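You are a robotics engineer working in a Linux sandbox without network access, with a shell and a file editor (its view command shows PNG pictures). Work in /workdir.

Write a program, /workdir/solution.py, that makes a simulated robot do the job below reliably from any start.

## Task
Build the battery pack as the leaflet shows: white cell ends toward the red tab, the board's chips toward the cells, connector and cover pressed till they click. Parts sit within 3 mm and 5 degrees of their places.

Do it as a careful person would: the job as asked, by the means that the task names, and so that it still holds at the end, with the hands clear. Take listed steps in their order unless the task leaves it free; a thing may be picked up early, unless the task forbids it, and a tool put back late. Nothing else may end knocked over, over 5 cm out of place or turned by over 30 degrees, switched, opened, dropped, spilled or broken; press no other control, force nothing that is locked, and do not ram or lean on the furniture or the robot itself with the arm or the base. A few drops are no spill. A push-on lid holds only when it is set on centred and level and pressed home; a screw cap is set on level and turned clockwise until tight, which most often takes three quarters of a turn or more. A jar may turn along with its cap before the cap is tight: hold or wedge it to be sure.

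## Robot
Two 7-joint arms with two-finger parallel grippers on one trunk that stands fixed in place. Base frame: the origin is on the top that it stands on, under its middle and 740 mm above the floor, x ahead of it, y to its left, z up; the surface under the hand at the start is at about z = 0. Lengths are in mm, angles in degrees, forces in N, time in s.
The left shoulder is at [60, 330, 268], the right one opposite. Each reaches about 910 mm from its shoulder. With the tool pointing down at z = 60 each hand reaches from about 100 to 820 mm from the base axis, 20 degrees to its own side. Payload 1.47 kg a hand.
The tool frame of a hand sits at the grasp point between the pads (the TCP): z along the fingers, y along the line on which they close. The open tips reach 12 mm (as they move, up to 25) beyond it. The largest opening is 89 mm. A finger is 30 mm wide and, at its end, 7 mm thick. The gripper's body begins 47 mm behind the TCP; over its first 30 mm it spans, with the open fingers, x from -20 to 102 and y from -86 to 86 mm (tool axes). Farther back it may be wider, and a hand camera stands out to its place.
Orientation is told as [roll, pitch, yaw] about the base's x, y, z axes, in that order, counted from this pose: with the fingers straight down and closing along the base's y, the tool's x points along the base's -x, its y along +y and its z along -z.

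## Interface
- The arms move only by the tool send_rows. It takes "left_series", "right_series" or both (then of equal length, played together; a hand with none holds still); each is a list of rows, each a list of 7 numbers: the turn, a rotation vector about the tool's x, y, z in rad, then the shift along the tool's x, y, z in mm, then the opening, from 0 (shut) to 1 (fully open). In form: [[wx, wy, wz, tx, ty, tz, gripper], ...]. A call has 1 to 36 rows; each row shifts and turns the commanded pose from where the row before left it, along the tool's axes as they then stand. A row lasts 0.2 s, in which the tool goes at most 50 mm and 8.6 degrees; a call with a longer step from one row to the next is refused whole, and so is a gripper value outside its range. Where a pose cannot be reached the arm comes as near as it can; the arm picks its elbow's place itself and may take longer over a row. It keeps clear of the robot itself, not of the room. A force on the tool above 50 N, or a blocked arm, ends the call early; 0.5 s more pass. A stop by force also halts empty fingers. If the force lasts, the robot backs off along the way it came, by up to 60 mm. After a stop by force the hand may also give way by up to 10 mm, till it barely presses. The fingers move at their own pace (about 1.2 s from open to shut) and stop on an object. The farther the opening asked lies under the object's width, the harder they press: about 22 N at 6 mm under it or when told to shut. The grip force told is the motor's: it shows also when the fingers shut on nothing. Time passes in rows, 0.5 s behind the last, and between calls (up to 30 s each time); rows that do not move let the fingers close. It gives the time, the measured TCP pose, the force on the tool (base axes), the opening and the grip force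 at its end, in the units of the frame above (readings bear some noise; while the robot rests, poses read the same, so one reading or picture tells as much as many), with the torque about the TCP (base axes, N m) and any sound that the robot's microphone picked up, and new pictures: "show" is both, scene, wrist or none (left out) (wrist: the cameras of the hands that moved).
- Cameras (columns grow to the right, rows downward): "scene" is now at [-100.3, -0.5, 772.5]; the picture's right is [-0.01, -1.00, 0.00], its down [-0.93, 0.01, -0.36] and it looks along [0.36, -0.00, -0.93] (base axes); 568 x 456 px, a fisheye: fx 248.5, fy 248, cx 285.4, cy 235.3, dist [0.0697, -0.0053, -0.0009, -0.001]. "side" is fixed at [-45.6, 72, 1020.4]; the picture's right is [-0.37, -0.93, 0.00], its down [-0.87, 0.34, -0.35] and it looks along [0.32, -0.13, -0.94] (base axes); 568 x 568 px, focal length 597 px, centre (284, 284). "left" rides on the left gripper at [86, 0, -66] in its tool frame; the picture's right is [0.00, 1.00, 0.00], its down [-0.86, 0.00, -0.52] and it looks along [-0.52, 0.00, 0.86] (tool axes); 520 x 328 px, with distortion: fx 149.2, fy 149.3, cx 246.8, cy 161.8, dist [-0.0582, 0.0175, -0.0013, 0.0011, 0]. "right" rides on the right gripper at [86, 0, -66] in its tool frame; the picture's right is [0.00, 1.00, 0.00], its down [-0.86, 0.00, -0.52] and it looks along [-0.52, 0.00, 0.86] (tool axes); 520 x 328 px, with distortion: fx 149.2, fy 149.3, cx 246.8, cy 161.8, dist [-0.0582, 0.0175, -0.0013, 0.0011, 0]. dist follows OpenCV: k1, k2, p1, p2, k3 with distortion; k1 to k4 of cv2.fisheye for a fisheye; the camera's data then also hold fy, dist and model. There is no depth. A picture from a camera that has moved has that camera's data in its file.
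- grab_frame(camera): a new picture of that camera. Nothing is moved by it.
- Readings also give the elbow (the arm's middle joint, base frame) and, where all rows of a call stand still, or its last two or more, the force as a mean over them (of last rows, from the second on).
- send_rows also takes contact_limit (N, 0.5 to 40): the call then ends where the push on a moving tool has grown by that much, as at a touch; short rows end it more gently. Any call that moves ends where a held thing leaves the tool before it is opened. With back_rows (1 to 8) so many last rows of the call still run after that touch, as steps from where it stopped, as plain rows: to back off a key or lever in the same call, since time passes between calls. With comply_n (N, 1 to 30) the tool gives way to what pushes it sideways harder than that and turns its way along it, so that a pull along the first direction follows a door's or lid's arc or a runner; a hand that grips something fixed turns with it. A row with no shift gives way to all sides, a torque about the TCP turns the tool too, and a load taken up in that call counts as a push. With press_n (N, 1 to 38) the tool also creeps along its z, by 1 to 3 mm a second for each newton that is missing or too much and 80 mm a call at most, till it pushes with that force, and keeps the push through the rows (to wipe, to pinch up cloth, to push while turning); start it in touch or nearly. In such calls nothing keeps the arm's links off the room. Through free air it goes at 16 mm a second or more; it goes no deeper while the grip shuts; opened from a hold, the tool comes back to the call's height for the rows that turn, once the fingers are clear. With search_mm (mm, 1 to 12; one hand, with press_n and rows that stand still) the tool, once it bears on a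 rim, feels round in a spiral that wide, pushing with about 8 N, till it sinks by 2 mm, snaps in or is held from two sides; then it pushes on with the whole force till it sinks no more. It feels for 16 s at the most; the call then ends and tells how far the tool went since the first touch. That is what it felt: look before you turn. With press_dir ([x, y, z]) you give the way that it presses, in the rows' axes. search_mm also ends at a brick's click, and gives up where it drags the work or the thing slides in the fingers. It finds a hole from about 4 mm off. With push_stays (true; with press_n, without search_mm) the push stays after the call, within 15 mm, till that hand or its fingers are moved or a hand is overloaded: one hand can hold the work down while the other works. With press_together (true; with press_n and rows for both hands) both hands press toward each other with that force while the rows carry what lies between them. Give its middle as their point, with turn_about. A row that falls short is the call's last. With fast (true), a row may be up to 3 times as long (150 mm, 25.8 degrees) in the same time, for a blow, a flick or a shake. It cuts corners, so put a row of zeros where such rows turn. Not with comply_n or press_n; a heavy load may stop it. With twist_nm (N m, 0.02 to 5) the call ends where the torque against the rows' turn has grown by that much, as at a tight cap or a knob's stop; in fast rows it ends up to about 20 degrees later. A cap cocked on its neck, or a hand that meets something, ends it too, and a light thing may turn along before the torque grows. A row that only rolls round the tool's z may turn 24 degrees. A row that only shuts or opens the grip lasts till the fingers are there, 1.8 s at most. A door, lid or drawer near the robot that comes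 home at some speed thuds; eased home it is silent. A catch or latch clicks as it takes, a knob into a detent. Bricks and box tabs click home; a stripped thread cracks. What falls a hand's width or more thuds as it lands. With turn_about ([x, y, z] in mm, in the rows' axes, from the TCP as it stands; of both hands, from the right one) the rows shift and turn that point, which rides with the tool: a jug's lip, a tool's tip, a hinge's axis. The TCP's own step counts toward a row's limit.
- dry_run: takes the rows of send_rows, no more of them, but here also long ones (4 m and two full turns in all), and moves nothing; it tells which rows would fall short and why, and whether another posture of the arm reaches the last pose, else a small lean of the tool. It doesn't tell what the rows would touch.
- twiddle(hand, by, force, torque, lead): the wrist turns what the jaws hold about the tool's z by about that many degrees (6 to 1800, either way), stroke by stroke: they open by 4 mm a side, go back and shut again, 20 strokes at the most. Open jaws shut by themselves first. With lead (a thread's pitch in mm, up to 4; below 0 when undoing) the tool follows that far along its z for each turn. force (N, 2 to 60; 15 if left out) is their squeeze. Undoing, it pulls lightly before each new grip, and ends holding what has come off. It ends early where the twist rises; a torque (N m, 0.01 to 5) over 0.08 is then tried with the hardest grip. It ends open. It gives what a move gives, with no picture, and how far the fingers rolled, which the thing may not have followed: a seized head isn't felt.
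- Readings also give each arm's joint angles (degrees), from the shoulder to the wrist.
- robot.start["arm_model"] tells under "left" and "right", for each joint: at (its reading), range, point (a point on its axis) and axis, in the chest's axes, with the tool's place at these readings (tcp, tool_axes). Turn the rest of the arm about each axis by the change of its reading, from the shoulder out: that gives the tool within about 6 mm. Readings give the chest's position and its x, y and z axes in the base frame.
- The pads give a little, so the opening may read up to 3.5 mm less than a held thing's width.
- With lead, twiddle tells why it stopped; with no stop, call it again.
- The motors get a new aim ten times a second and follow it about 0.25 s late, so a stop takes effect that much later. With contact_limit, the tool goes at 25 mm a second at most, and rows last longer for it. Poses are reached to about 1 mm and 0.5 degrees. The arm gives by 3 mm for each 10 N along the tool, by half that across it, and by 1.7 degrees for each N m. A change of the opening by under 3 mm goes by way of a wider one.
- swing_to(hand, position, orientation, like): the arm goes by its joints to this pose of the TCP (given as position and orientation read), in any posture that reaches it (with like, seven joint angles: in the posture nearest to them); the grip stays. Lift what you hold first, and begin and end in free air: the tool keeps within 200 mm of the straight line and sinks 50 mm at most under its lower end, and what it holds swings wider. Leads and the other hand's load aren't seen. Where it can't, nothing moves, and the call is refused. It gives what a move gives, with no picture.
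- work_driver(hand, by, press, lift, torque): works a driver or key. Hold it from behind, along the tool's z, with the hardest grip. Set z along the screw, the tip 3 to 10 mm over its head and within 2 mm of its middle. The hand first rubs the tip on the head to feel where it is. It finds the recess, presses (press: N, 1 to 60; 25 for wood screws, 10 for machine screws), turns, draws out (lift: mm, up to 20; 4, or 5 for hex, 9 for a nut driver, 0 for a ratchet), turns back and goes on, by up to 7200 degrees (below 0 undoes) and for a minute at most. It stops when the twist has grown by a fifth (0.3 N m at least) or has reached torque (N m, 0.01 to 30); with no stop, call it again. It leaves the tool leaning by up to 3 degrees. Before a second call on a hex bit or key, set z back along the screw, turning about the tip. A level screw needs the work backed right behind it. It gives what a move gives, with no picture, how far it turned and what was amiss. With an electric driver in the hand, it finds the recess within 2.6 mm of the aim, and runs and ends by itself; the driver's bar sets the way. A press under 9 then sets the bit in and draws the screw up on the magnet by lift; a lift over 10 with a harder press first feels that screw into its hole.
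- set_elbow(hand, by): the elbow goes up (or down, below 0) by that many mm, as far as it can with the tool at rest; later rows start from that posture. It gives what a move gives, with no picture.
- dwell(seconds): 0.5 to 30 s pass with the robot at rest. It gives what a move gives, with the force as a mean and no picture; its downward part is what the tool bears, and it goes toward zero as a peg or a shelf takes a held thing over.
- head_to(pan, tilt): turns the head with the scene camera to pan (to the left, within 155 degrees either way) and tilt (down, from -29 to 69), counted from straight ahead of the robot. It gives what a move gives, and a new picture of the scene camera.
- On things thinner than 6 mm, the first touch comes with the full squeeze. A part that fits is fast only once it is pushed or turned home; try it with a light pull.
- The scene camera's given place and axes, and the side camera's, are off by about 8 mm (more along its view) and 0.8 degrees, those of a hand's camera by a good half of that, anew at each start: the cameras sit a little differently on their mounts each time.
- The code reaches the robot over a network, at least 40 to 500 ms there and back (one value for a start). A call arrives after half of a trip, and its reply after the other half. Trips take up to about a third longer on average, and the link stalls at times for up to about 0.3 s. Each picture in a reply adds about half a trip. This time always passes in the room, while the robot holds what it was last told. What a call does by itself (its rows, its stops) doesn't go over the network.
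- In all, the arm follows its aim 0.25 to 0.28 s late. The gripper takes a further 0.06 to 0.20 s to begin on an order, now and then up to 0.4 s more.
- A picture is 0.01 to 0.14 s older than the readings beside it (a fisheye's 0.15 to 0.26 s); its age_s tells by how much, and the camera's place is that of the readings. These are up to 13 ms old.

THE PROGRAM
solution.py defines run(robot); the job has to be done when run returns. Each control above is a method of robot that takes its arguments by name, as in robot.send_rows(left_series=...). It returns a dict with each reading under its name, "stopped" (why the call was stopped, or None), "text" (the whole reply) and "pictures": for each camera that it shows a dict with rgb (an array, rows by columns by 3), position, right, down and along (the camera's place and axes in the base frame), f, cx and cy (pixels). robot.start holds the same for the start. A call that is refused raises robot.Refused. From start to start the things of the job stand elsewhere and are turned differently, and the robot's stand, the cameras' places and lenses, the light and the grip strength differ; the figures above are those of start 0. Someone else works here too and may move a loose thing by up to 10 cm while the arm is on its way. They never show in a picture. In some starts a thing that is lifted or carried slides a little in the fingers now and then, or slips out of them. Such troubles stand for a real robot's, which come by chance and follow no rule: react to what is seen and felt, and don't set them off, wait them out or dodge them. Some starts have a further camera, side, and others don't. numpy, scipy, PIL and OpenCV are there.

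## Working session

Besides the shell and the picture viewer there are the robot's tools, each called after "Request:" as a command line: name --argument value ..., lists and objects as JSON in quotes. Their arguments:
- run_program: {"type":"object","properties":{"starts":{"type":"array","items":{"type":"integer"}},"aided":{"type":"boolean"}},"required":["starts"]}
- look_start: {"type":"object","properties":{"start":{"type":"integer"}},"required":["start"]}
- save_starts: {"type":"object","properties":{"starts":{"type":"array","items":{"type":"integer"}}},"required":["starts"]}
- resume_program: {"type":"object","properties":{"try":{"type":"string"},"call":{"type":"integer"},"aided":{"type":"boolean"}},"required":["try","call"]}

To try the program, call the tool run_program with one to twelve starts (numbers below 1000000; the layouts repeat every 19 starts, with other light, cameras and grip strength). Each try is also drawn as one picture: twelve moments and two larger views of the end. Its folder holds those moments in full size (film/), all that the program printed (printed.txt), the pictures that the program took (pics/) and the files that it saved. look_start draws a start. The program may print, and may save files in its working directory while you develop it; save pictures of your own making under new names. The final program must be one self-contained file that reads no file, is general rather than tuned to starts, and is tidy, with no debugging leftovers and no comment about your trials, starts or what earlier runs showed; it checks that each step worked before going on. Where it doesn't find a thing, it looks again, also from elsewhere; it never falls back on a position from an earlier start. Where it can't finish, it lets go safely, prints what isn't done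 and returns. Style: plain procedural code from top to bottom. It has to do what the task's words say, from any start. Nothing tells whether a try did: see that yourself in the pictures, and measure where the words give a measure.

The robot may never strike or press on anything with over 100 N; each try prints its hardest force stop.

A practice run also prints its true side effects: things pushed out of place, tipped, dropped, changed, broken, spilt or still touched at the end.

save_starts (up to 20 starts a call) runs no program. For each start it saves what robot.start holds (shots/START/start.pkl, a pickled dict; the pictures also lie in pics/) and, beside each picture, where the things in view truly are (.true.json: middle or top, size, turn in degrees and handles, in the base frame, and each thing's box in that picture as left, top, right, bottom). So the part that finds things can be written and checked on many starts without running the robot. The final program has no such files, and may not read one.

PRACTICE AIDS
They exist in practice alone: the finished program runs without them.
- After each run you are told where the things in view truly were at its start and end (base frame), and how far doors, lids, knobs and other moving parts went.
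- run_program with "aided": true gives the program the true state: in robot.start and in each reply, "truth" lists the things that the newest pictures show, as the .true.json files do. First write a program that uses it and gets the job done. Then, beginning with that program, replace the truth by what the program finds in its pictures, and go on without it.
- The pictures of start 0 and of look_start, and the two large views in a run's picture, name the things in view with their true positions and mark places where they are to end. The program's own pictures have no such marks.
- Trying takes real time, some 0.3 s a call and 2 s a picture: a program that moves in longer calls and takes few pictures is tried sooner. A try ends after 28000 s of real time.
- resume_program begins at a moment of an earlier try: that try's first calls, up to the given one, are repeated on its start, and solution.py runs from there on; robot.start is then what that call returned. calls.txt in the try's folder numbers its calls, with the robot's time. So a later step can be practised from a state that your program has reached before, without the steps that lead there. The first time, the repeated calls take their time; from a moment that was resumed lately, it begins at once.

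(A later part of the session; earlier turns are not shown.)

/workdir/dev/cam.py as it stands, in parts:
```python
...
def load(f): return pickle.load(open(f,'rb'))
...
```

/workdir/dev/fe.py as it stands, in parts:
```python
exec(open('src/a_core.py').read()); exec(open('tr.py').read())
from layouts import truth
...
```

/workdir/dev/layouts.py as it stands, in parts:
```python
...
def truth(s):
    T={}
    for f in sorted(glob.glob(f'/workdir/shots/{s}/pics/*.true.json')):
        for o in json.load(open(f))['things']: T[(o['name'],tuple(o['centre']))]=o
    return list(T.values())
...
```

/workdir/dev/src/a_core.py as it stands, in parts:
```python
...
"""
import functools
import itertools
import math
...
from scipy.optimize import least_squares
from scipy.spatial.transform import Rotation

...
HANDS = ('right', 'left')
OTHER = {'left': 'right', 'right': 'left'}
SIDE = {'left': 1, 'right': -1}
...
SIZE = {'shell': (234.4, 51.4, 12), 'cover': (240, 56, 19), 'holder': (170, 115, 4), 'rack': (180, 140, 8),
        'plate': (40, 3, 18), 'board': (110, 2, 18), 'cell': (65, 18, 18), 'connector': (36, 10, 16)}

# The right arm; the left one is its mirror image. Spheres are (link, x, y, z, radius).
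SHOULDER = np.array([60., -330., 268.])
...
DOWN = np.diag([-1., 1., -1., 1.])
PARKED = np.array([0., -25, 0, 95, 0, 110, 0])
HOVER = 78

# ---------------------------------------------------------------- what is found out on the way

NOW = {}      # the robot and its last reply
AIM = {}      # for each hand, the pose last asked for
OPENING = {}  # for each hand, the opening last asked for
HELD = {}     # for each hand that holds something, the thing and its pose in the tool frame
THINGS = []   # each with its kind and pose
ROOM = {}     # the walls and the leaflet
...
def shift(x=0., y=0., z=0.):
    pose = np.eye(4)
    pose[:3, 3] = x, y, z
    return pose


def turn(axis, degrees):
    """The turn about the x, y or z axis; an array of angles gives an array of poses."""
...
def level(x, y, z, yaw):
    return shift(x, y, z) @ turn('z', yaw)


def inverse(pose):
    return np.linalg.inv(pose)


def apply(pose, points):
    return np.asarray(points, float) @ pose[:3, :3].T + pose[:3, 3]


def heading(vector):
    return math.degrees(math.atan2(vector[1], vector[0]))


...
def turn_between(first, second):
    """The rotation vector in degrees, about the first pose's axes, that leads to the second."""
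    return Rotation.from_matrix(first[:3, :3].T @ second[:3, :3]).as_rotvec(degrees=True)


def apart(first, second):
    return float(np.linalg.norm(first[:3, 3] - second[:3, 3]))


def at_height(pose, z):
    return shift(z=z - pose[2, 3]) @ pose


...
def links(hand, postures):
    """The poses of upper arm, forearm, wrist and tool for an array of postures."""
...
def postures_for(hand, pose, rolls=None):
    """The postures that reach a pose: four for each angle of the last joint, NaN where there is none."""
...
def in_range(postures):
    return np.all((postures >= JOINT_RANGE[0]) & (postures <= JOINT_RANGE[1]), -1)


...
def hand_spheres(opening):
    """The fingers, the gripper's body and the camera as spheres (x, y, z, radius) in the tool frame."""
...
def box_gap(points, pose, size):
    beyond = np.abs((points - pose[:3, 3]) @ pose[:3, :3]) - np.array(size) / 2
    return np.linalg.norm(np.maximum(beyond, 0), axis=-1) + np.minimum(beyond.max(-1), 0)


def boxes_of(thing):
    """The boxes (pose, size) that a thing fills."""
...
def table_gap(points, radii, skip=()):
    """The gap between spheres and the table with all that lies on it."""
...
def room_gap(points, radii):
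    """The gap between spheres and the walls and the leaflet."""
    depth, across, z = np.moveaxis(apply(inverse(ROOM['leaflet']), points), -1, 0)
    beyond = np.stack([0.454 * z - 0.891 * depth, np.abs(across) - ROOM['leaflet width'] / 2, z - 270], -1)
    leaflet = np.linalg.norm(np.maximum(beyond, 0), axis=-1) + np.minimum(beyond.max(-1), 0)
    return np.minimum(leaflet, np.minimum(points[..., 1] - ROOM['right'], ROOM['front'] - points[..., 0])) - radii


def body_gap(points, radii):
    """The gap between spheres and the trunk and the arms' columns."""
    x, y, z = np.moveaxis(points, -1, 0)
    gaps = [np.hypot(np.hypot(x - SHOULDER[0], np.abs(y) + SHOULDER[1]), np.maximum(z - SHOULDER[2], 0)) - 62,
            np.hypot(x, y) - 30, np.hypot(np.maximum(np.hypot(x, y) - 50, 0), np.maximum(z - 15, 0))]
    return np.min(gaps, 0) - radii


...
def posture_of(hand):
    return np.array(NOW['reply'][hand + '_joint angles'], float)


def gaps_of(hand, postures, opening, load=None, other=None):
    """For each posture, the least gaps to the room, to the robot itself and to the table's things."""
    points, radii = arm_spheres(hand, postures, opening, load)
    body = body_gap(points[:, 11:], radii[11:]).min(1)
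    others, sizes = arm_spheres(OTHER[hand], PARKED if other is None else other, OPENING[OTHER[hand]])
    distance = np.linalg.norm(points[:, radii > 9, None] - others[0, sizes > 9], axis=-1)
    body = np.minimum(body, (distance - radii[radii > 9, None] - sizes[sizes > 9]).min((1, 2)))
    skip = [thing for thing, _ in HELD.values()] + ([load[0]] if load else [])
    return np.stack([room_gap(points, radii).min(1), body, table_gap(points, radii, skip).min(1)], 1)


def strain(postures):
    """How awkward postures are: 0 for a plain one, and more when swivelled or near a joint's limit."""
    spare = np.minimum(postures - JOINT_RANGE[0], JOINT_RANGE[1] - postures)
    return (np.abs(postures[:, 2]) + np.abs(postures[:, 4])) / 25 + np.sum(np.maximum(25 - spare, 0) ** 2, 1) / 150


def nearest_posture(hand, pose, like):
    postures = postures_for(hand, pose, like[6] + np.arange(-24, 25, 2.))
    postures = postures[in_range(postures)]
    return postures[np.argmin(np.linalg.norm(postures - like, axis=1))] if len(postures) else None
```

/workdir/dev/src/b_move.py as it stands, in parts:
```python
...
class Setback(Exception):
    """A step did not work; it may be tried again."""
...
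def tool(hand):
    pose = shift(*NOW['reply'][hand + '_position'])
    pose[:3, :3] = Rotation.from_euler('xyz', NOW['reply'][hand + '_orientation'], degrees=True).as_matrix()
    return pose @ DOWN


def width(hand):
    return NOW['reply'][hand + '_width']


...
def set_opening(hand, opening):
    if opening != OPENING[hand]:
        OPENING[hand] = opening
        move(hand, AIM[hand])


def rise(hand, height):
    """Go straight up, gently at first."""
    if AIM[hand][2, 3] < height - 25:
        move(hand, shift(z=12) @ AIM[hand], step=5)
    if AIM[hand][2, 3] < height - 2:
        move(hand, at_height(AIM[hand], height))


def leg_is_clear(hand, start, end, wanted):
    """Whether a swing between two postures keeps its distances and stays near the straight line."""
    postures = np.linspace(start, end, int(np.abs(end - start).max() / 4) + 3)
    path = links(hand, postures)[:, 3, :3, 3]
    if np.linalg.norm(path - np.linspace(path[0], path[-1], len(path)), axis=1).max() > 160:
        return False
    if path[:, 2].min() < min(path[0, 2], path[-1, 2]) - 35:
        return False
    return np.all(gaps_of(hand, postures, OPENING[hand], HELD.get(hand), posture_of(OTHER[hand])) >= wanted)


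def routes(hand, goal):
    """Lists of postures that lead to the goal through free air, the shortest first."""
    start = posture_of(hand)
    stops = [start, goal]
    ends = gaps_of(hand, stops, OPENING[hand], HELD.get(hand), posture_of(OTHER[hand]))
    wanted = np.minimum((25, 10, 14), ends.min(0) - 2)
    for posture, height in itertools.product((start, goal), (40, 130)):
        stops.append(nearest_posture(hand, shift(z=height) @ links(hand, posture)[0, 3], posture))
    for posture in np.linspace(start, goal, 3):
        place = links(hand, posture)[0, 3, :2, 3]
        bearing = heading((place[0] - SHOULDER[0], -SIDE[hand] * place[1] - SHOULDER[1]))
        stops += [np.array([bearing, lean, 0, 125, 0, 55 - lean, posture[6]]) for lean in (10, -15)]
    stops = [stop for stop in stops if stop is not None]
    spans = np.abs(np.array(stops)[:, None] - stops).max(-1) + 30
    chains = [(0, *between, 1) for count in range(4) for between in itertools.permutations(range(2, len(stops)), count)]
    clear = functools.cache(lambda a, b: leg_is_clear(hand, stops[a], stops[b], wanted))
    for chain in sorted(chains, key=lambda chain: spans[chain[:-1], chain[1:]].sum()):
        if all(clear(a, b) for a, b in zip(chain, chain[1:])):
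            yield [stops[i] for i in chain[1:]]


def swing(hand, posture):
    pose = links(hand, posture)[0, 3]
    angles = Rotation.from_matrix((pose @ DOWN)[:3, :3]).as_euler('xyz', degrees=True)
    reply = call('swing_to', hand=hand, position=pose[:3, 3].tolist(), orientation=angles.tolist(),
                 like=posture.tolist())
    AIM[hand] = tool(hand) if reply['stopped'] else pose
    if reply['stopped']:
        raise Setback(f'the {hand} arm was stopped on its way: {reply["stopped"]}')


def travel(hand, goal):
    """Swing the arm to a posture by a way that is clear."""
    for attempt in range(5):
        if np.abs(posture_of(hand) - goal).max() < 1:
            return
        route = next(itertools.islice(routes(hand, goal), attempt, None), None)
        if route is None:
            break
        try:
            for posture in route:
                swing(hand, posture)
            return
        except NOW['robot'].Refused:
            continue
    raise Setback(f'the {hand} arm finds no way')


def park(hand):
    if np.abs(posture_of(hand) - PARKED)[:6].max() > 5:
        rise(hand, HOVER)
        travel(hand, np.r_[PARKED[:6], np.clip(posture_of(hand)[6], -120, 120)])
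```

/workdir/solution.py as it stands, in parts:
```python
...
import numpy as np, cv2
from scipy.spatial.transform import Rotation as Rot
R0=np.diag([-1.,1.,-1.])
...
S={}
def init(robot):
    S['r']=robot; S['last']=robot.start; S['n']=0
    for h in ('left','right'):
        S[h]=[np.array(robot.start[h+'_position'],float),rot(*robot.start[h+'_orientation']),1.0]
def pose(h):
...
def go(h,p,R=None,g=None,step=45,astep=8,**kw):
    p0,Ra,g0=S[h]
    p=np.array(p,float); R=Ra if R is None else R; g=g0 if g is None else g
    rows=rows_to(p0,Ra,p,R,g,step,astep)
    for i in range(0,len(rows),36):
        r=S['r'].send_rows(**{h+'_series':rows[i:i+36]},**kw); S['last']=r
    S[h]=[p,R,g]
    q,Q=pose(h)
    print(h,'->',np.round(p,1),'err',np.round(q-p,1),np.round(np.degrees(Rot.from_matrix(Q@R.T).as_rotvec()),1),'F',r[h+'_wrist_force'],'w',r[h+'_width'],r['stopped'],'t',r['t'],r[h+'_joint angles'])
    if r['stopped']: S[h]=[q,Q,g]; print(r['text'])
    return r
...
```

View /workdir/tmp/a.png

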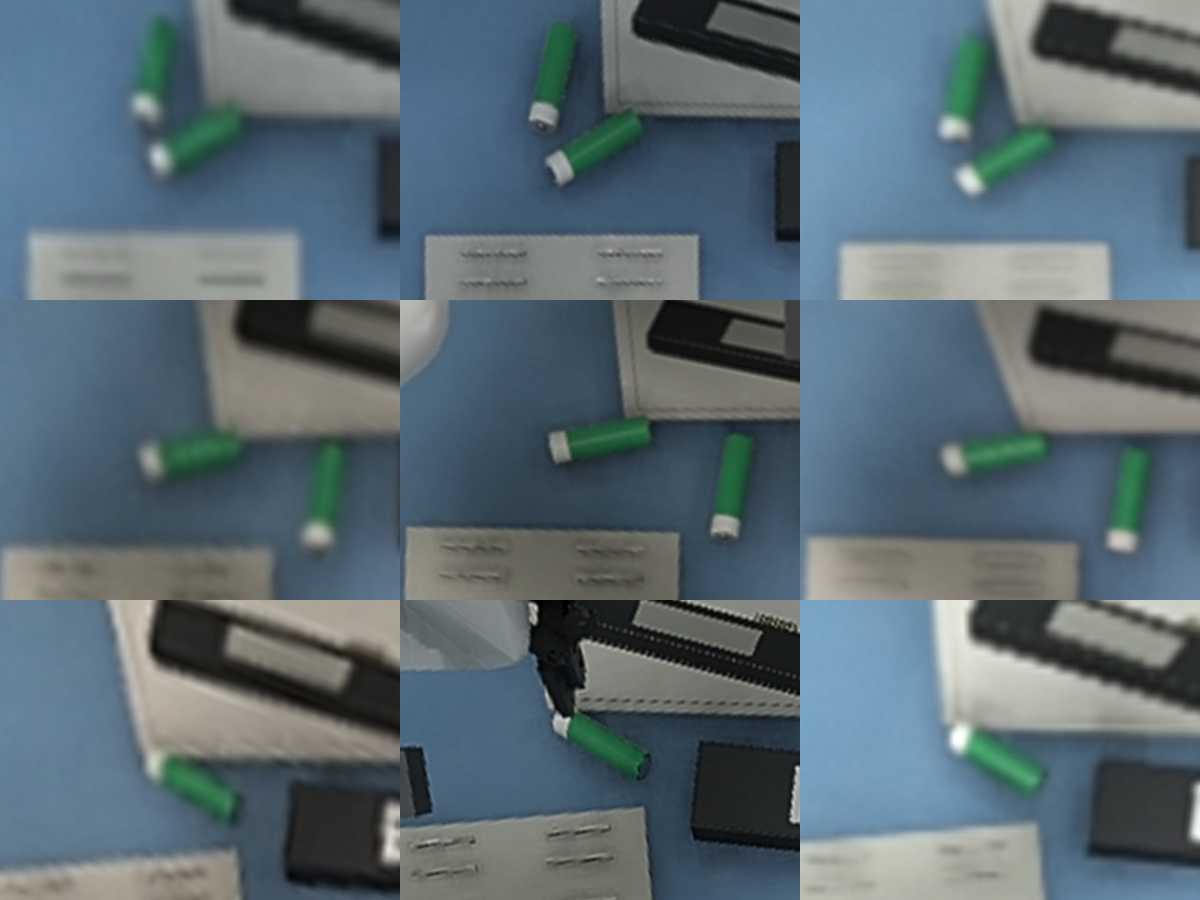

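```bash
cd /workdir/dev; export OMP_NUM_THREADS=1
python3 - <<'E'
s=open('src/a_core.py').read()
s=s.replace('''def gaps_of(hand, postures, opening, load=None, other=None):''','''def gaps_of(hand, postures, opening, load=None, other=None, skip=()):''')
s=s.replace('''    skip = [thing for thing, _ in HELD.values()] + ([load[0]] if load else [])
''','''    skip = [*skip, *(thing for thing, _ in HELD.values())]
''')
s=s.replace('''    return (np.abs(postures[:, 2]) + np.abs(postures[:, 4])) / 25 + np.sum(np.maximum(25 - spare, 0) ** 2, 1) / 150
''','''    tight = np.maximum((25, 25, 25, 15, 25, 25, 25) - spare, 0)
    swivel = np.abs(postures[:, 2]) + np.abs(postures[:, 4])
    return swivel / 25 + np.sum(tight ** 2, 1) / 120 + np.maximum(80 - postures[:, 3], 0) / 12
''')
s=s.replace('''# The right arm; the left''','''# How a part is held: the jaws' angle to its y axis, the TCP's height over its middle, the opening before and after.
GRIP = {'plate': (0, 23, 16, 8), 'board': (0, 23, 16, 8), 'cell': (90, 18, 80, 72), 'connector': (0, 25, 26, 14),
        'cover': (0, 18.5, 72, 70), 'shell': (0, 18.5, 66, 64)}

# The leaflet's steps: the part, its middle in the shell's frame (x toward the red tab) and the ways it may point.
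SEATS = ([('plate', (x, -2, 6), (90, -90)) for x in (-111, -37, 37, 111)] + [('board', (0, 21.8, 6), (0,))]
         + [('cell', (x, y, 6), (0,)) for x in (-74, 0, 74) for y in (8.5, -12.5)]
         + [('connector', (60, 39.3, 5), (0, 180)), ('cover', (0, 0, 9.5), (0, 180))])

# The right arm; the left''')
open('src/a_core.py','w').write(s)
E
cat > src/d_plan.py <<'E'


# ---------------------------------------------------------------- planning

def approach(hand, pose, opening, skip=()):
    """The cost of coming down on a tool pose and the posture above it; None if it cannot be done."""
    spheres = hand_spheres(opening)
    points, radii = apply(pose, spheres[:, :3]), spheres[:, 3]
    if min(room_gap(points, radii).min(), body_gap(points, radii).min(), table_gap(points, radii, skip).min() + 1) < 0:
        return None
    postures = postures_for(hand, pose)
    postures = postures[in_range(postures)]
    postures = postures[np.argsort(strain(postures))]
    for batch in (postures[:3], postures[3:40]):
        if not len(batch):
            break
        gaps = gaps_of(hand, batch, opening, skip=skip)
        costs = strain(batch) + np.maximum((15, 20, 0.8) - gaps, 0) @ (0.4, 0.3, 5)
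        costs[np.any(gaps < (0, 0, -1), 1)] = np.inf
        for i in np.argsort(costs)[:3]:
            if costs[i] == np.inf or (len(batch) == 3 and gaps[i, 1] < 10):
                break
            above = nearest_posture(hand, at_height(pose, max(HOVER, pose[2, 3])), batch[i])
            if above is not None and np.abs(above - batch[i]).max() < 25:
                if np.all(gaps_of(hand, above, opening)[0, :2] > 0):
                    return costs[i], above
    return None


def grip_of(across, height, opening, lean=0, along=0, roll=0):
    """A grip from above, as the tool's pose in the thing's frame."""
    start, end = turn('z', across) @ shift(x=along), shift(z=height) @ DOWN
    return {'pose': start @ turn('x', roll) @ turn('y', lean) @ end, 'upright': start @ end, 'opening': opening,
            'cost': abs(lean) / 6 + abs(along) / 12 + abs(roll) / 5}


def fitting_grips(kind, leans=(0,)):
    """The grips with which a part can go to its seat."""
    across, height, opening = GRIP[kind][:3]
    return [grip_of(across + flip, height, opening, lean) for lean in leans for flip in (0, 180)]


def fetching_grips(kind):
    """The grips with which a part can be put elsewhere on the table."""
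    if kind != 'cell':
        return fitting_grips(kind)
    return fitting_grips(kind, (0, 20, -20, 40, -40)) + [
        grip_of(flip, 21.5, 28, lean, along, roll) for flip in (0, 180) for along in (0, 27, -27)
        for lean, roll in ((0, 0), (20, 0), (-20, 0), (40, 0), (-40, 0), (0, 12), (0, -12))]


def pick_ways(thing, grips):
    """The ways to pick a thing up, the best first."""
    ways = []
    for hand, grip in itertools.product(HANDS, grips):
        found = approach(hand, thing['pose'] @ grip['pose'], grip['opening'], [thing])
        if found:
            cost = found[0] + grip['cost'] + (hand != NOW['hand']) + 4 * thing.get('misses', 0)
            ways.append({'thing': thing, 'hand': hand, 'grip': grip, 'above': found[1], 'cost': cost})
    return sorted(ways, key=lambda way: way['cost'])


def seat_way(hand, grip, seat, shell):
    """The best way to bring a part to its seat: the cost, the posture above it, the tool in the shell's frame."""
    kind, middle, yaws = seat
    ways = []
    for yaw in yaws:
        local = level(*middle, yaw) @ grip
        found = approach(hand, shell @ local, GRIP[kind][3], THINGS)
        if found:
            ways.append((*found, local))
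    return min(ways, key=lambda way: way[0], default=None)


def direct_way(things, seat, leans):
    """The best way for one hand to take one of these things straight to the seat."""
    ways = [way for thing in things for way in pick_ways(thing, fitting_grips(seat[0], leans))]
    best = None
    for way in sorted(ways, key=lambda way: way['cost']):
        if best and way['cost'] >= best['cost']:
            break
        found = seat_way(way['hand'], way['grip']['upright'], seat, the('shell')['pose'])
        if found and (best is None or way['cost'] + found[0] < best['cost']):
            best = {**way, 'cost': way['cost'] + found[0]}
    return best


def shell_is_handy(pose):
    """Whether both hands reach the outermost seats of a shell at this pose with ease."""
    for seat, hand in itertools.product((SEATS[0], SEATS[3], SEATS[-2]), HANDS):
        found = seat_way(hand, fitting_grips(seat[0])[0]['pose'], seat, pose)
        if not found or found[0] > 9:
            return False
    return True


def free_spots(thing, margin):
    """Poses on the open table at which a thing has room, the nearest first."""
    size = np.array(SIZE[thing['kind']])
    pose = thing['pose']
    outline = np.array([(x, y, 0) for x in np.linspace(-0.5, 0.5, int(size[0] / 20) + 3) * size[0]
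                        for y in np.linspace(-0.5, 0.5, 3) * size[1]])
    if thing['kind'] == 'shell':
        outline = np.vstack([outline, [(134, y, 0) for y in (-15, 15)], [(x, 47, 0) for x in (40, 60, 80)]])
    places = np.array([(x, y, size[2] / 2) for x in range(180, 500, 20) for y in range(-400, 401, 20)])
    spots = []
    for yaw in range(-90, 91, 15 if thing['kind'] == 'shell' else 45):
        axes = turn('z', heading(pose[:3, 0]) + yaw)
        points = places[:, None] + apply(axes, outline)
        gaps = np.minimum(room_gap(points, 50), body_gap(points, 70))
        for other in THINGS:
            if other is not thing:
                for box in boxes_of(other):
                    gaps = np.minimum(gaps, box_gap(points, *box))
        spots += [(np.linalg.norm(place - pose[:3, 3]) + abs(yaw), shift(*place) @ axes)
                  for place in places[gaps.min(1) > margin]]
    return [spot for _, spot in sorted(spots, key=lambda pair: pair[0])]


def view_way(hand, point, distance):
    """A posture from which the hand's camera sees a point of the table from about this far."""
    ways = []
    for yaw, lean in itertools.product(range(0, 360, 45), (0, 20)):
        pose = level(*point, 0, yaw) @ turn('y', lean) @ DOWN
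        pose = pose @ shift(*-(CAMERA[:3, 3] + distance * np.array([-0.34, 0, 0.94])))
        sight = np.linspace(apply(pose, CAMERA[:3, 3]), (*point, 10), 12)
        found = pose[2, 3] > 60 and body_gap(sight, 15).min() > 0 and approach(hand, pose, OPENING[hand])
        if found:
            ways.append((found[0] + np.abs(found[1] - posture_of(hand)).max() / 60, found[1]))
    return min(ways, key=lambda way: way[0], default=None)
E
cat > src/e_job.py <<'E'


# ---------------------------------------------------------------- handling

def use(hand):
    """Make this the working hand, with the other one out of its way."""
    park(OTHER[hand])
    NOW['hand'] = hand


def lower(hand, pose, limit):
    """Go down gently till the pose is reached or something pushes back. Tells how far above it the tool stopped."""
    move(hand, pose, step=3, contact_limit=limit)
    return tool(hand)[2, 3] - pose[2, 3]


def check_held(hand):
    thing, pose = HELD[hand]
    span = np.abs(pose[1, :3]) @ SIZE[thing['kind']]
    if width(hand) < max(span - 6, 0.5):
        del HELD[hand]
        THINGS[:] = [other for other in THINGS if other is not thing]
        raise Setback(f'a {thing["kind"]} slipped out of the hand')


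def pick(way, spin=False):
    """Look at a thing from close by, grip it and lift it."""
    hand, thing, grip = way['hand'], way['thing'], way['grip']
    use(hand)
    set_opening(hand, grip['opening'])
    travel(hand, way['above'])
    before = thing['pose']
    look_closely(hand, thing)
    if apart(before, thing['pose']) > 12 or np.linalg.norm(turn_between(before, thing['pose'])) > 15:
        raise Setback(f'the {thing["kind"]} is not where it was')
    pose = thing['pose'] @ grip['pose']
    move(hand, shift(z=22) @ pose)
    if lower(hand, pose, 6) > 2.5:
        thing['misses'] = thing.get('misses', 0) + 1
        raise Setback(f'the fingers did not get down to the {thing["kind"]}')
    set_opening(hand, 0)
    HELD[hand] = thing, inverse(grip['upright' if spin else 'pose'])
    check_held(hand)
    rise(hand, HOVER)
    check_held(hand)


def carry(hand, posture):
    try:
        travel(hand, posture)
    finally:
        check_held(hand)


def let_go(hand, opening):
    thing, pose = HELD.pop(hand)
    thing['pose'] = tool(hand) @ pose
    set_opening(hand, opening)
    rise(hand, HOVER)


def put_aside(way, margin, suits):
    """Take a thing to a free spot of the table that suits."""
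    hand, thing, grip = way['hand'], way['thing'], way['grip']
    for spot in free_spots(thing, margin)[:400]:
        found = approach(hand, spot @ grip['pose'], grip['opening'], [thing])
        if found and found[0] < 9 and suits(spot):
            break
    else:
        return False
    pick(way)
    carry(hand, found[1])
    lower(hand, shift(z=-1) @ spot @ grip['pose'], 4)
    check_held(hand)
    let_go(hand, grip['opening'])
    look_closely(hand, thing)
    return True


def insert(hand, seat):
    """Bring the held part over its seat, look at the shell once more and put the part in."""
    kind, shell = seat[0], the('shell')
    thing, held = HELD[hand]
    way = seat_way(hand, inverse(held), seat, shell['pose'])
    carry(hand, way[1])
    move(hand, shift(z=24 if kind == 'cell' else 18) @ shell['pose'] @ way[2])
    look_closely(hand, shell)
    check_held(hand)
    pose = shell['pose'] @ way[2]
    move(hand, shift(z=18 if kind == 'cell' else 14) @ pose, rest=1)
    if kind == 'cell':
        short = lower(hand, shift(z=12.3) @ pose, 6)
    else:
        move(hand, shift(z=-2) @ pose, step=1.5, contact_limit=10)
        short = tool(hand)[2, 3] - pose[2, 3]
    log('insert', kind, 'short %.1f' % short, NOW['reply'].get('heard'), NOW['reply'][hand + '_wrist_force'])
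    if kind in ('connector', 'cover') and not NOW['reply'].get('heard'):
        for depth in (3, 4.5, 6):
            move(hand, shift(z=-depth) @ pose, step=0.5, rest=1)
            log('   more', depth, tool(hand)[2, 3] - pose[2, 3], NOW['reply'].get('heard'), NOW['reply'][hand + '_wrist_force'])
            if NOW['reply'].get('heard'):
                break
    let_go(hand, GRIP[kind][3])
    thing['seat'] = seat
    look_closely(hand, thing)


def fill(seat):
    kind = seat[0]
    things = [thing for thing in THINGS if thing['kind'] == kind and 'seat' not in thing]
    if not things:
        raise Failure('no ' + kind)
    way = direct_way(things, seat, (0,))
    if kind == 'cell' and (way is None or way['cost'] > 6):
        way = direct_way(things, seat, (0, 15, -15, 30, -30, 45, -45))
    if way is None or way['cost'] > 14:
        ways = sorted((way for thing in things for way in pick_ways(thing, fetching_grips(kind))), key=lambda way: way['cost'])
        log('fetch', kind, way and way['cost'], ways[0]['cost'] if ways else None)
        if ways and (way is None or ways[0]['cost'] < way['cost'] - 5):
            log('  way', ways[0]['hand'], ways[0]['above'], ways[0]['grip']['cost'], ways[0]['thing']['pose'][:3, 3])
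            if put_aside(ways[0], 40, lambda spot: (direct_way([{'kind': kind, 'pose': spot}], seat, (0,)) or {'cost': 99})['cost'] < 10):
                return False
    if way is None:
        raise Failure('no way for ' + kind)
    log('way', kind, way['hand'], '%.1f' % way['cost'], way['above'], way['grip']['cost'], way['thing']['pose'][:3, 3])
    pick(way, spin=True)
    insert(way['hand'], seat)
    return True


class Failure(Exception):
    """The job cannot be finished."""


def run(robot):
    NOW.update(robot=robot, reply=robot.start, hand='right')
    for hand in HANDS:
        AIM[hand], OPENING[hand] = tool(hand), 88.5
    first_look()
    for hand in HANDS:
        park(hand)
    survey()
    shell = the('shell')
    for hand in HANDS:
        calibrate(hand)
    if not shell_is_handy(shell['pose']):
        log('move shell', shell['pose'][:3, 3])
        for way in pick_ways(shell, fitting_grips('shell'))[:2]:
            if put_aside(way, 12, shell_is_handy):
                break
        log('  now', shell['pose'][:3, 3], heading(shell['pose'][:3, 0]))
    for seat in SEATS:
        for attempt in range(5):
            try:
                if fill(seat):
                    break
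            except Failure as failure:
                log('FAIL', failure)
                break
            except Setback as setback:
                log('SETBACK', setback)
                for hand in HANDS:
                    if hand in HELD:
                        let_go(hand, OPENING[hand] + width(hand) + 8)
                    rise(hand, HOVER)
                if 'slipped' in str(setback):
                    after_slip()
                    break
    for hand in HANDS:
        park(hand)
    survey()
E
cat > z_aided.py <<'E'


# ---------------------------------------------------------------- development only
import pickle, time
np.set_printoptions(linewidth=200, precision=1, suppress=True)
CAMERA = np.array([[0, -0.8556, -0.5177, 86.5], [1, 0, 0, 0], [0, -0.5177, 0.8556, -66.6], [0, 0, 0, 1]])
LOG = open('log.txt', 'w')
def log(*a):
    print('%6.1f' % NOW['reply']['t'], *a, file=LOG, flush=True)
KIND={'battery shell':'shell','battery cell':'cell','battery cover':'cover','connector block':'connector','contact plate':'plate','protection board':'board','slotted plate holder':'holder','ribbed cell holder':'rack'}
def thing_of(o):
    k=KIND.get(o['name'])
    if not k: return None
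    P=level(*o['centre'],o['yaw'])
    if k=='shell': P=P@shift(-8.5,-11.2,0)
    if k=='plate' and o['size'][0]<o['size'][1]: P=P@turn('z',90)
    if k=='holder': P=at_height(P,2)
    return {'kind':k,'pose':P}
def the(kind):
    return next(t for t in THINGS if t['kind']==kind)
def absorb(reply):
    seen=[]
    for o in reply['truth']:
        if o['name']=='leaflet': ROOM['leaflet']=level(*o['centre'][:2],0,o['yaw']+90)@shift(-96,0,0)
        t=thing_of(o)
        if not t: continue
        same=[u for u in THINGS if u['kind']==t['kind'] and not any(u is v for v in seen) and (t['kind'] not in('cell','plate') or apart(u['pose'],t['pose'])<16 or any(u is h[0] for h in HELD.values()) and t['pose'][2,3]>24)]
        if same:
            u=min(same,key=lambda u:apart(u['pose'],t['pose']))
            if t['kind'] in('plate','connector','cover') and u['pose'][:3,0]@t['pose'][:3,0]<0: t['pose']=t['pose']@turn('z',180)
            u['pose']=t['pose']; seen.append(u)
        elif o['foot_top_z'][1]<26 and not(t['kind']=='plate' and o['foot_top_z'][1]<19): THINGS.append(t); seen.append(t)
    return seen
COUNT=[0]
def keep(reply,cam,tag):
    COUNT[0]+=1
    pickle.dump({'pic':reply['pictures'][cam],'truth':reply.get('truth'),'read':{k:v for k,v in NOW['reply'].items() if k not in('pictures','text','truth')},'cam':cam,'held':{h:(v[0]['kind'],v[1]) for h,v in HELD.items()}},open('%03d_%s.pkl'%(COUNT[0],tag),'wb'))
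def picture(hand,tag):
    move(hand,AIM[hand],show='wrist'); keep(NOW['reply'],hand,tag); return absorb(NOW['reply'])
def first_look():
    ROOM.update({'leaflet':level(480,-60,0,0),'leaflet width':420,'right':-545,'front':660}); absorb(NOW['reply'])
    ROOM['front']=ROOM['leaflet'][0,3]+200
def survey():
    r=NOW['robot'].grab_frame(camera='scene'); keep(r,'scene','scene'); absorb(r)
    if len(NOW['reply'].get('pictures',{}))>5: pass
def look_closely(hand,thing):
    seen=picture(hand,thing['kind']+('S' if 'seat' in thing else ''))
    if not any(t is thing for t in seen):
        log('NOT SEEN',thing['kind'])
        if 'seat' not in thing and thing['kind']!='shell':
            THINGS[:]=[t for t in THINGS if t is not thing]; raise Setback('gone')
    if 'seat' in thing: log('   seated',thing['kind'],(inverse(the('shell')['pose'])@thing['pose'])[:3,3]-thing['seat'][1])
def after_slip():
    hand=NOW['hand']; set_opening(hand,88.5); picture(hand,'lost'); park(hand); survey()
VIEWS=((90,55,-40,0,0),(45,130,0,20,0),(0,75,-30,0,0),(315,90,0,0,20),(270,55,40,0,0),(225,130,0,20,0),(180,75,30,0,0),(135,90,0,0,-20))
def calibrate(hand):
    use(hand); S=the('shell')['pose']; ways=[]
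    for point in ((380,SIDE[hand]*350),(150,SIDE[hand]*440),(120,SIDE[hand]*130),(400,SIDE[hand]*50)):
        w=view_way(hand,point,300)
        log('view',point,w)
        if w: travel(hand,w[1]); picture(hand,'view')
    for yaw,z,x,lean,roll in VIEWS:
        f=approach(hand,S@level(x,0,z-6,yaw)@turn('y',lean)@turn('x',roll)@DOWN,OPENING[hand])
        if f and f[0]<12: ways.append((f[1],z))
    log('calib',hand,len(ways))
    for q,z in sorted(ways,key=lambda w:w[0][6]*(1 if posture_of(hand)[6]<0 else -1)):
        travel(hand,q)
        if z<HOVER-5: move(hand,at_height(AIM[hand],z))
        picture(hand,'cal'); rise(hand,HOVER)
_call=call
def call(control,**a):
    try: r=_call(control,**a)
    except NOW['robot'].Refused as e:
        log('REFUSED',control,str(e)[:150],np.array(a.get('like',0)),posture_of(a.get('hand','left'))); raise
    if control=='swing_to':
        d=np.abs(posture_of(a['hand'])-a['like']).max()
        if d>3 or r['stopped']: log('  swing off',d,np.array(a['like']),posture_of(a['hand']),r['stopped'])
    elif r['stopped'] and 'contact_limit' not in a: log('  STOP',r['stopped'])
    return r
_move=move
def move(hand,pose,**k):
    q=posture_of(hand); d=apart(AIM[hand],pose); ok=_move(hand,pose,**k); e=apart(tool(hand),pose)
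    if (e>2 and not NOW['reply']['stopped']) or np.abs(posture_of(hand)-q).max()>8+d/3: log('  move err %.1f d %.0f'%(e,d),q,posture_of(hand))
    return ok
E
cat > mk.sh <<'E'
#!/bin/bash
cd /workdir/dev; cat "$@" > ../solution.py; python3 -m pyflakes ../solution.py 2>/dev/null | grep -v redefinition | head
E
chmod +x mk.sh; ./mk.sh src/a_core.py src/b_move.py src/d_plan.py src/e_job.py z_aided.py; python3 -c "import ast;ast.parse(open('../solution.py').read())"; python3 -m pyflakes --version
```

```text
python3.13: No module named pyflakes
```

```bash
cd /workdir/dev; export OMP_NUM_THREADS=1
cat > mock.py <<'E'
import sys,os,copy,pickle,time
sys.path.insert(0,'/workdir/dev')
from layouts import truth
os.makedirs('/workdir/tmp/mock',exist_ok=True); 
def go(s):
    os.makedirs(f'/workdir/tmp/mock/{s}',exist_ok=True); os.chdir(f'/workdir/tmp/mock/{s}')
    G={}; exec(compile(open('/workdir/solution.py').read(),'solution.py','exec'),G); G['keep']=lambda *a:None
    np=G['np']; Rotation=G['Rotation']
    class R:
        class Refused(Exception): pass
        def __init__(s_):
            st=pickle.load(open(f'/workdir/shots/{s}/start.pkl','rb')); s_.q={h:np.array(st[h+'_joint angles']) for h in('left','right')}
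            s_.T=copy.deepcopy(truth(s)); s_.w={'left':88.7,'right':88.7}; s_.held={}; s_.t=0; s_.start=s_.reply()
        def pose(s_,h): return G['links'](h,s_.q[h])[0,3]
        def reply(s_):
            r={'t':s_.t,'stopped':None,'pictures':{},'heard':'snap'}
            for h in s_.q:
                P=s_.pose(h); r[h+'_position']=P[:3,3]; r[h+'_orientation']=Rotation.from_matrix((P@G['DOWN'])[:3,:3]).as_euler('xyz',degrees=True); r[h+'_joint angles']=s_.q[h]; r[h+'_width']=s_.w[h]; r[h+'_wrist_force']=0
                if h in s_.held:
                    o,L=s_.held[h]; W=P@L; o['centre']=list(W[:3,3]); o['yaw']=G['heading'](W[:3,0])
            r['truth']=s_.T; return r
        def grab_frame(s_,camera): return s_.reply()
        def swing_to(s_,hand,position,orientation,like):
            s_.t+=np.abs(s_.q[hand]-like).max()/50+.7; s_.q[hand]=np.array(like); return s_.reply()
        def send_rows(s_,**k):
            for h in s_.q:
                P=s_.pose(h)
                for row in k.get(h+'_series',[]):
                    P=P@G['twist'](np.degrees(row[:3]),row[3:6]); q=G['nearest_posture'](h,P,s_.q[h]); s_.t+=.2
                    if q is not None: s_.q[h]=q
                    if row[6]==0 and h not in s_.held:
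                        o=min((o for o in s_.T if 'holder' not in o['name']),key=lambda o:np.linalg.norm(o['centre'][:2]-P[:2,3])); L=np.linalg.inv(P)@G['level'](*o['centre'],o['yaw']); s_.held[h]=o,L; s_.w[h]=abs(L[1,:3])@o['size']
                    elif row[6]>0:
                        s_.reply()
                        if h in s_.held and 'cell' in s_.held[h][0]['name'] and s_.held[h][0]['centre'][2]>20: s_.held[h][0]['centre'][2]=12
                        s_.held.pop(h,None); s_.w[h]=row[6]*89
            s_.t+=.7; return s_.reply()
    t=time.time(); r=R(); G['run'](r); print(s,'cpu %.0f robot %.0f'%(time.time()-t,r.t)); os.system("grep -E 'FAIL|SETB|fetch|shell|now|calib|None' log.txt | cut -c1-150| head -12")
for s in sys.argv[1:]: go(int(s))
E
time python3 mock.py 0; cut -c1-130 ../tmp/mock/0/log.txt | grep -E "way"
```

```text
Traceback (most recent call last):
  File "/workdir/dev/mock.py", line 39, in <module>
    for s in sys.argv[1:]: go(int(s))
                           ~~^^^^^^^^
  File "/workdir/dev/mock.py", line 38, in go
    t=time.time(); r=R(); G['run'](r); print(s,'cpu %.0f robot %.0f'%(time.time()-t,r.t)); os.system("grep -E 'FAIL|SETB|fetch|shell|now|calib|None' log.txt | cut -c1-150| head -12")
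                          ~~~~~~~~^^^
  File "solution.py", line 662, in run
    calibrate(hand)
    ~~~~~~~~~^^^^^^
  File "solution.py", line 755, in calibrate
    travel(hand,q)
    ~~~~~~^^^^^^^^
  File "solution.py", line 381, in travel
    raise Setback(f'the {hand} arm finds no way')
Setback: the right arm finds no way

real	0m4.449s
user	0m2.827s
sys	0m0.430s
```

```bash
cd /workdir/dev; export OMP_NUM_THREADS=1; cut -c1-150 ../tmp/mock/0/log.txt
cat >> z_aided.py <<'E'
_travel=travel
def travel(hand,goal):
    try: _travel(hand,goal)
    except Setback:
        log('  no travel',hand,posture_of(hand),goal,gaps_of(hand,[posture_of(hand),goal],OPENING[hand],HELD.get(hand),posture_of(OTHER[hand])).ravel()); raise
E
./mk.sh src/a_core.py src/b_move.py src/d_plan.py src/e_job.py z_aided.py; python3 mock.py 0 2>&1 | tail -1; tail -1 ../tmp/mock/0/log.txt
```

```text
   3.5 view (380, -350) (np.float64(0.8472142069973325), array([ -6.3, -28.6,  -0. , 145.8,  -0. ,  62.7,  83.7]))
   6.1 view (150, -440) (np.float64(1.9244957544223862), array([ -6.8, -61.9,   3.4, 163.9, -12.3,  90.9, 130.7]))
   8.6 view (120, -130) (np.float64(3.213846036729026), array([ 25.9, -74.1,  31.9, 160.6,  30.5,  90.8, 126. ]))
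  11.9 view (400, -50) (np.float64(1.1271344320578967), array([ 37.9,  -6.5,  -0. , 126.3,  -0. ,  60.3, 127.9]))
  14.8 calib right 8
Setback: the right arm finds no way
  17.9   no travel right [-12.9 -79.2  65.  155.3  49.3 105.  136.5] [  24.4  -41.    26.1  172.4 -142.3  -30.1   56.2] [142.   41.5 113.6  69.1  19.3  49.2]
```

```bash
cd /workdir/dev; export OMP_NUM_THREADS=1
python3 - <<'E'
s=open('src/b_move.py').read()
a=s.index('def leg_is_clear'); b=s.index('def routes')
s=s[:a]+'''def leg_is_clear(hand, start, end, wanted):
    postures = np.linspace(start, end, int(np.abs(end - start).max() / 4) + 3)
    return np.all(gaps_of(hand, postures, OPENING[hand], HELD.get(hand), posture_of(OTHER[hand])) >= wanted)


'''+s[b:]
s=s.replace('''    for posture in np.linspace(start, goal, 3):
''','''    stops += [posture - (0, 0, 0, 35, 0, 0, 0) for posture in (start, goal) if posture[3] > 130]
    for posture in np.linspace(start, goal, 3):
''')
s=s.replace('''def swing(hand, posture):
    pose = links(hand, posture)[0, 3]
''','''def swing(hand, posture):
    """Turn the joints evenly to a posture, in parts where the tool would stray far from the straight line."""
    postures = np.linspace(posture_of(hand), posture, 11)
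    poses = links(hand, postures)[:, 3]
    path, pose = poses[:, :3, 3], poses[-1]
    stray = np.linalg.norm(path - np.linspace(path[0], path[-1], 11), axis=1).max()
    if stray > 150 or path[:, 2].min() < min(path[0, 2], path[-1, 2]) - 35:
        swing(hand, postures[5])
        return swing(hand, posture)
''')
open('src/b_move.py','w').write(s)
s=open('src/e_job.py').read()
s=s.replace('''    for hand in HANDS:
        calibrate(hand)
    if not shell''','''    if not shell''').replace('''    for seat in SEATS:
        for attempt''','''    for hand in HANDS:
        calibrate(hand)
    for seat in SEATS:
        for attempt''')
open('src/e_job.py','w').write(s)
E
sed -i "s/'shell': (0, 18.5, 66, 64)/'shell': (0, 18.5, 76, 64)/" src/a_core.py; sed -i 's/if f and f\[0\]<12: ways/if f and f[0]<7: ways/' z_aided.py
./mk.sh src/a_core.py src/b_move.py src/d_plan.py src/e_job.py z_aided.py; (python3 mock.py 0 1 2 3 4 5 6 7 8 9 > ../tmp/m1.txt 2>&1 &  python3 mock.py 10 11 12 13 14 15 16 17 18 > ../tmp/m2.txt 2>&1; wait); cat ../tmp/m1.txt ../tmp/m2.txt | grep -v "calib.* [678]$" | cut -c1-140
```

```text
  14.8 calib right 3
  42.2 calib left 5
  76.8 SETBACK the right arm finds no way
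  83.8 SETBACK the right arm finds no way
  90.8 SETBACK the right arm finds no way
  97.8 SETBACK the right arm finds no way
 104.8 SETBACK the right arm finds no way
 324.2 fetch cell 15.442636905103267 2.74591972294008
 352.9 SETBACK the right arm finds no way
 352.9 SETBACK the right arm finds no way
 352.9 SETBACK the right arm finds no way
 352.9 SETBACK the right arm finds no way
 352.9 SETBACK the right arm finds no way
 324.2 FAIL no cell
 162.8 fetch plate 19.6432117566743 11.950870548575104
 165.9 SETBACK the right arm finds no way
 165.9 fetch plate 18.6432117566743 10.950870548575104
 165.9 SETBACK the right arm finds no way
 165.9 fetch plate 18.6432117566743 10.950870548575104
 165.9 SETBACK the right arm finds no way
 165.9 fetch plate 18.6432117566743 10.950870548575104
 165.9 SETBACK the right arm finds no way
 165.9 fetch plate 18.6432117566743 10.950870548575104
 165.9 SETBACK the right arm finds no way
 321.2 FAIL no cell
 347.5 fetch cover None None
 347.5 FAIL no way for cover
0 cpu 15 robot 419
1 cpu 9 robot 403
2 cpu 8 robot 401
3 cpu 9 robot 405
4 cpu 9 robot 395
5 cpu 13 robot 384
6 cpu 9 robot 373
7 cpu 34 robot 340
8 cpu 8 robot 391
9 cpu 9 robot 350
   3.6 move shell [159.5 136.9   6. ]
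  25.1   now [200. 100.   5.] -69.0
 324.8 SETBACK the right arm finds no way
 329.9 SETBACK gone
 332.3 fetch cell None 9.537864458247988
 320.7 FAIL no cell
 322.4 fetch cell 15.50841923071125 11.209943284584194
 362.5 fetch cover None None
 362.5 FAIL no way for cover
10 cpu 12 robot 401
11 cpu 12 robot 415
12 cpu 12 robot 431
13 cpu 11 robot 440
14 cpu 9 robot 375
15 cpu 10 robot 403
16 cpu 9 robot 365
17 cpu 10 robot 391
18 cpu 11 robot 377
```

```bash
cd /workdir/tmp/mock; for s in $(seq 0 18); do grep -E "no travel" $s/log.txt | cut -c8-190 | sort -u | head -2 | sed "s/^/$s /"; done; grep -E "way|fetch" 7/log.txt | head -7 | cut -c1-140
```

```text
0   no travel right [-24.2 -17.2  -0.  162.7  -0.   34.5 -17.2] [  16.4  -42.9   60.3  165.8 -130.6  -51.2  116.3] [ 33.2 104.2  35.5 102.9  36.2  33.5]
5   no travel right [  53.3  -17.1   -0.   162.6   -0.    34.5 -123.7] [ 22.8  63.5 104.7 158.9 113.3 -70.5 -33.8] [ 89.3 104.7  31.8 143.9  19.4  38. ]
7   no travel left [   0.   -25.    -0.    95.    -0.   110.  -109.6] [134.  -38.9 -39.9 172.1 -34.6  45.2  87.9] [137.9 261.5 213.  265.3   9.9  45.5]
7   no travel left [  76.6  -26.4    0.   169.8    0.    36.6 -127.4] [ 69.3  14.6  -0.  125.6   0.   39.8 -20.7] [233.6  45.1  43.5 138.5  95.8  27.9]
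12   no travel right [ 51.4  58.6  44.6  66.4 -39.7  69.6 136.7] [ 75.9  15.   -0.  125.    0.   40.  -89.1] [153.6  36.7  50.5 150.2  60.9  30.8]
  79.3 way plate left 0.9 [ 66.5  42.9  13.2  81.3 -10.7  57.   96.2] 0.0 [ 213. -291.   13.]
 108.5 way plate left 4.4 [ 67.5  52.7  14.6  64.4 -12.9  64.4  96.1] 0.0 [ 223. -330.   13.]
 134.4 way plate left 7.4 [ 69.2  71.5  25.   31.4 -24.   79.8  96.1] 0.0 [ 233. -369.   13.]
 162.8 fetch plate 19.6432117566743 11.950870548575104
 162.8   way right [-116.9  -48.1   70.4  160.6 -123.1  -56.9   71.1] 0.0 [ 242. -407.   13.]
 165.9 SETBACK the right arm finds no way
 165.9 fetch plate 18.6432117566743 10.950870548575104
```

```bash
cd /workdir/dev; export OMP_NUM_THREADS=1
python3 - <<'E'
s=open('src/b_move.py').read()
a=s.index('def leg_is_clear'); b=s.index('def swing')
s=s[:a]+'''def stops_between(hand, start, goal):
    """Postures that may serve on the way: raised ones, plain ones and a scatter of others."""
    stops = [start, goal]
    for posture, height in itertools.product((start, goal), (40, 130)):
        stops.append(nearest_posture(hand, shift(z=height) @ links(hand, posture)[0, 3], posture))
    for posture in np.linspace(start, goal, 3):
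        place = links(hand, posture)[0, 3, :2, 3]
        bearing = heading((place[0] - SHOULDER[0], -SIDE[hand] * place[1] - SHOULDER[1]))
        stops += [np.array([bearing, lean, 0, 125, 0, 55 - lean, posture[6]]) for lean in (10, -15)]
    scatter = np.linspace(start, goal, 150) + RANDOM.normal((0, -10, 0, -15, 0, 0, 0), 22, (150, 7))
    return np.array([stop for stop in stops if stop is not None] + list(scatter[in_range(scatter)]))


def route(hand, goal, barred):
    """The shortest chain of postures that leads to the goal through free air."""
    def gaps(postures):
        return gaps_of(hand, postures, OPENING[hand], HELD.get(hand), posture_of(OTHER[hand]))

    start = posture_of(hand)
    wanted = np.minimum((25, 12, 14), gaps([start, goal]).min(0) - 3)
    stops = stops_between(hand, start, goal)
    stops = stops[np.all(gaps(stops) >= wanted, 1)]
    poses = links(hand, stops)[:, 3]
    spans = np.abs(stops[:, None] - stops).max(-1) + 30 + 100 * (1 + poses[:, 2, 2])
    spans[0, 1] *= not barred
    checked = set()
    for _ in range(500):
        before = dijkstra(spans, indices=0, return_predecessors=True)[1]
        if before[1] < 0:
            break
        chain = [1]
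        while chain[0]:
            chain.insert(0, before[chain[0]])
        for a, b in zip(chain, chain[1:]):
            leg = np.linspace(stops[a], stops[b], int(np.abs(stops[a] - stops[b]).max() / 4) + 3)
            if (a, b) not in checked and not np.all(gaps(leg) >= wanted):
                spans[a, b] = spans[b, a] = 0
                break
            checked.add((a, b))
        else:
            return stops[chain[1:]]
    return []


'''+s[b:]
a=s.index('def travel'); b=s.index('def park')
s=s[:a]+'''def travel(hand, goal):
    """Swing the arm to a posture by a way that is clear."""
    for attempt in range(4):
        if np.abs(posture_of(hand) - goal).max() < 1:
            return
        with contextlib.suppress(NOW['robot'].Refused):
            chain = route(hand, goal, attempt > 0)
            for posture in chain:
                swing(hand, posture)
            if len(chain):
                return
    raise Setback(f'the {hand} arm finds no way')


'''+s[b:]
open('src/b_move.py','w').write(s)
s=open('src/a_core.py').read()
s=s.replace('import functools\n','import contextlib\n').replace('from scipy.spatial','from scipy.sparse.csgraph import dijkstra\nfrom scipy.spatial').replace('HOVER = 78\n','HOVER = 78\nRANDOM = np.random.default_rng(1)\n')
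open('src/a_core.py','w').write(s)
E
./mk.sh src/a_core.py src/b_move.py src/d_plan.py src/e_job.py z_aided.py; (python3 mock.py 0 5  > ../tmp/m1.txt 2>&1 &  python3 mock.py 7 12 > ../tmp/m2.txt 2>&1; wait); cat ../tmp/m1.txt ../tmp/m2.txt | grep -v "calib.* [678]$" | cut -c1-140; cd ../tmp/mock;  for s in 0 5 7 12; do grep -E "no travel" $s/log.txt | cut -c8-190 | sort -u | head -2 | sed "s/^/$s /"; done
```

```text
  14.8 calib right 3
  42.2 calib left 5
 314.2 fetch cell 15.442636905103267 2.74591972294008
0 cpu 12 robot 409
5 cpu 22 robot 408
 162.2 fetch plate 19.6432117566743 11.950870548575104
7 cpu 17 robot 440
12 cpu 11 robot 413
```

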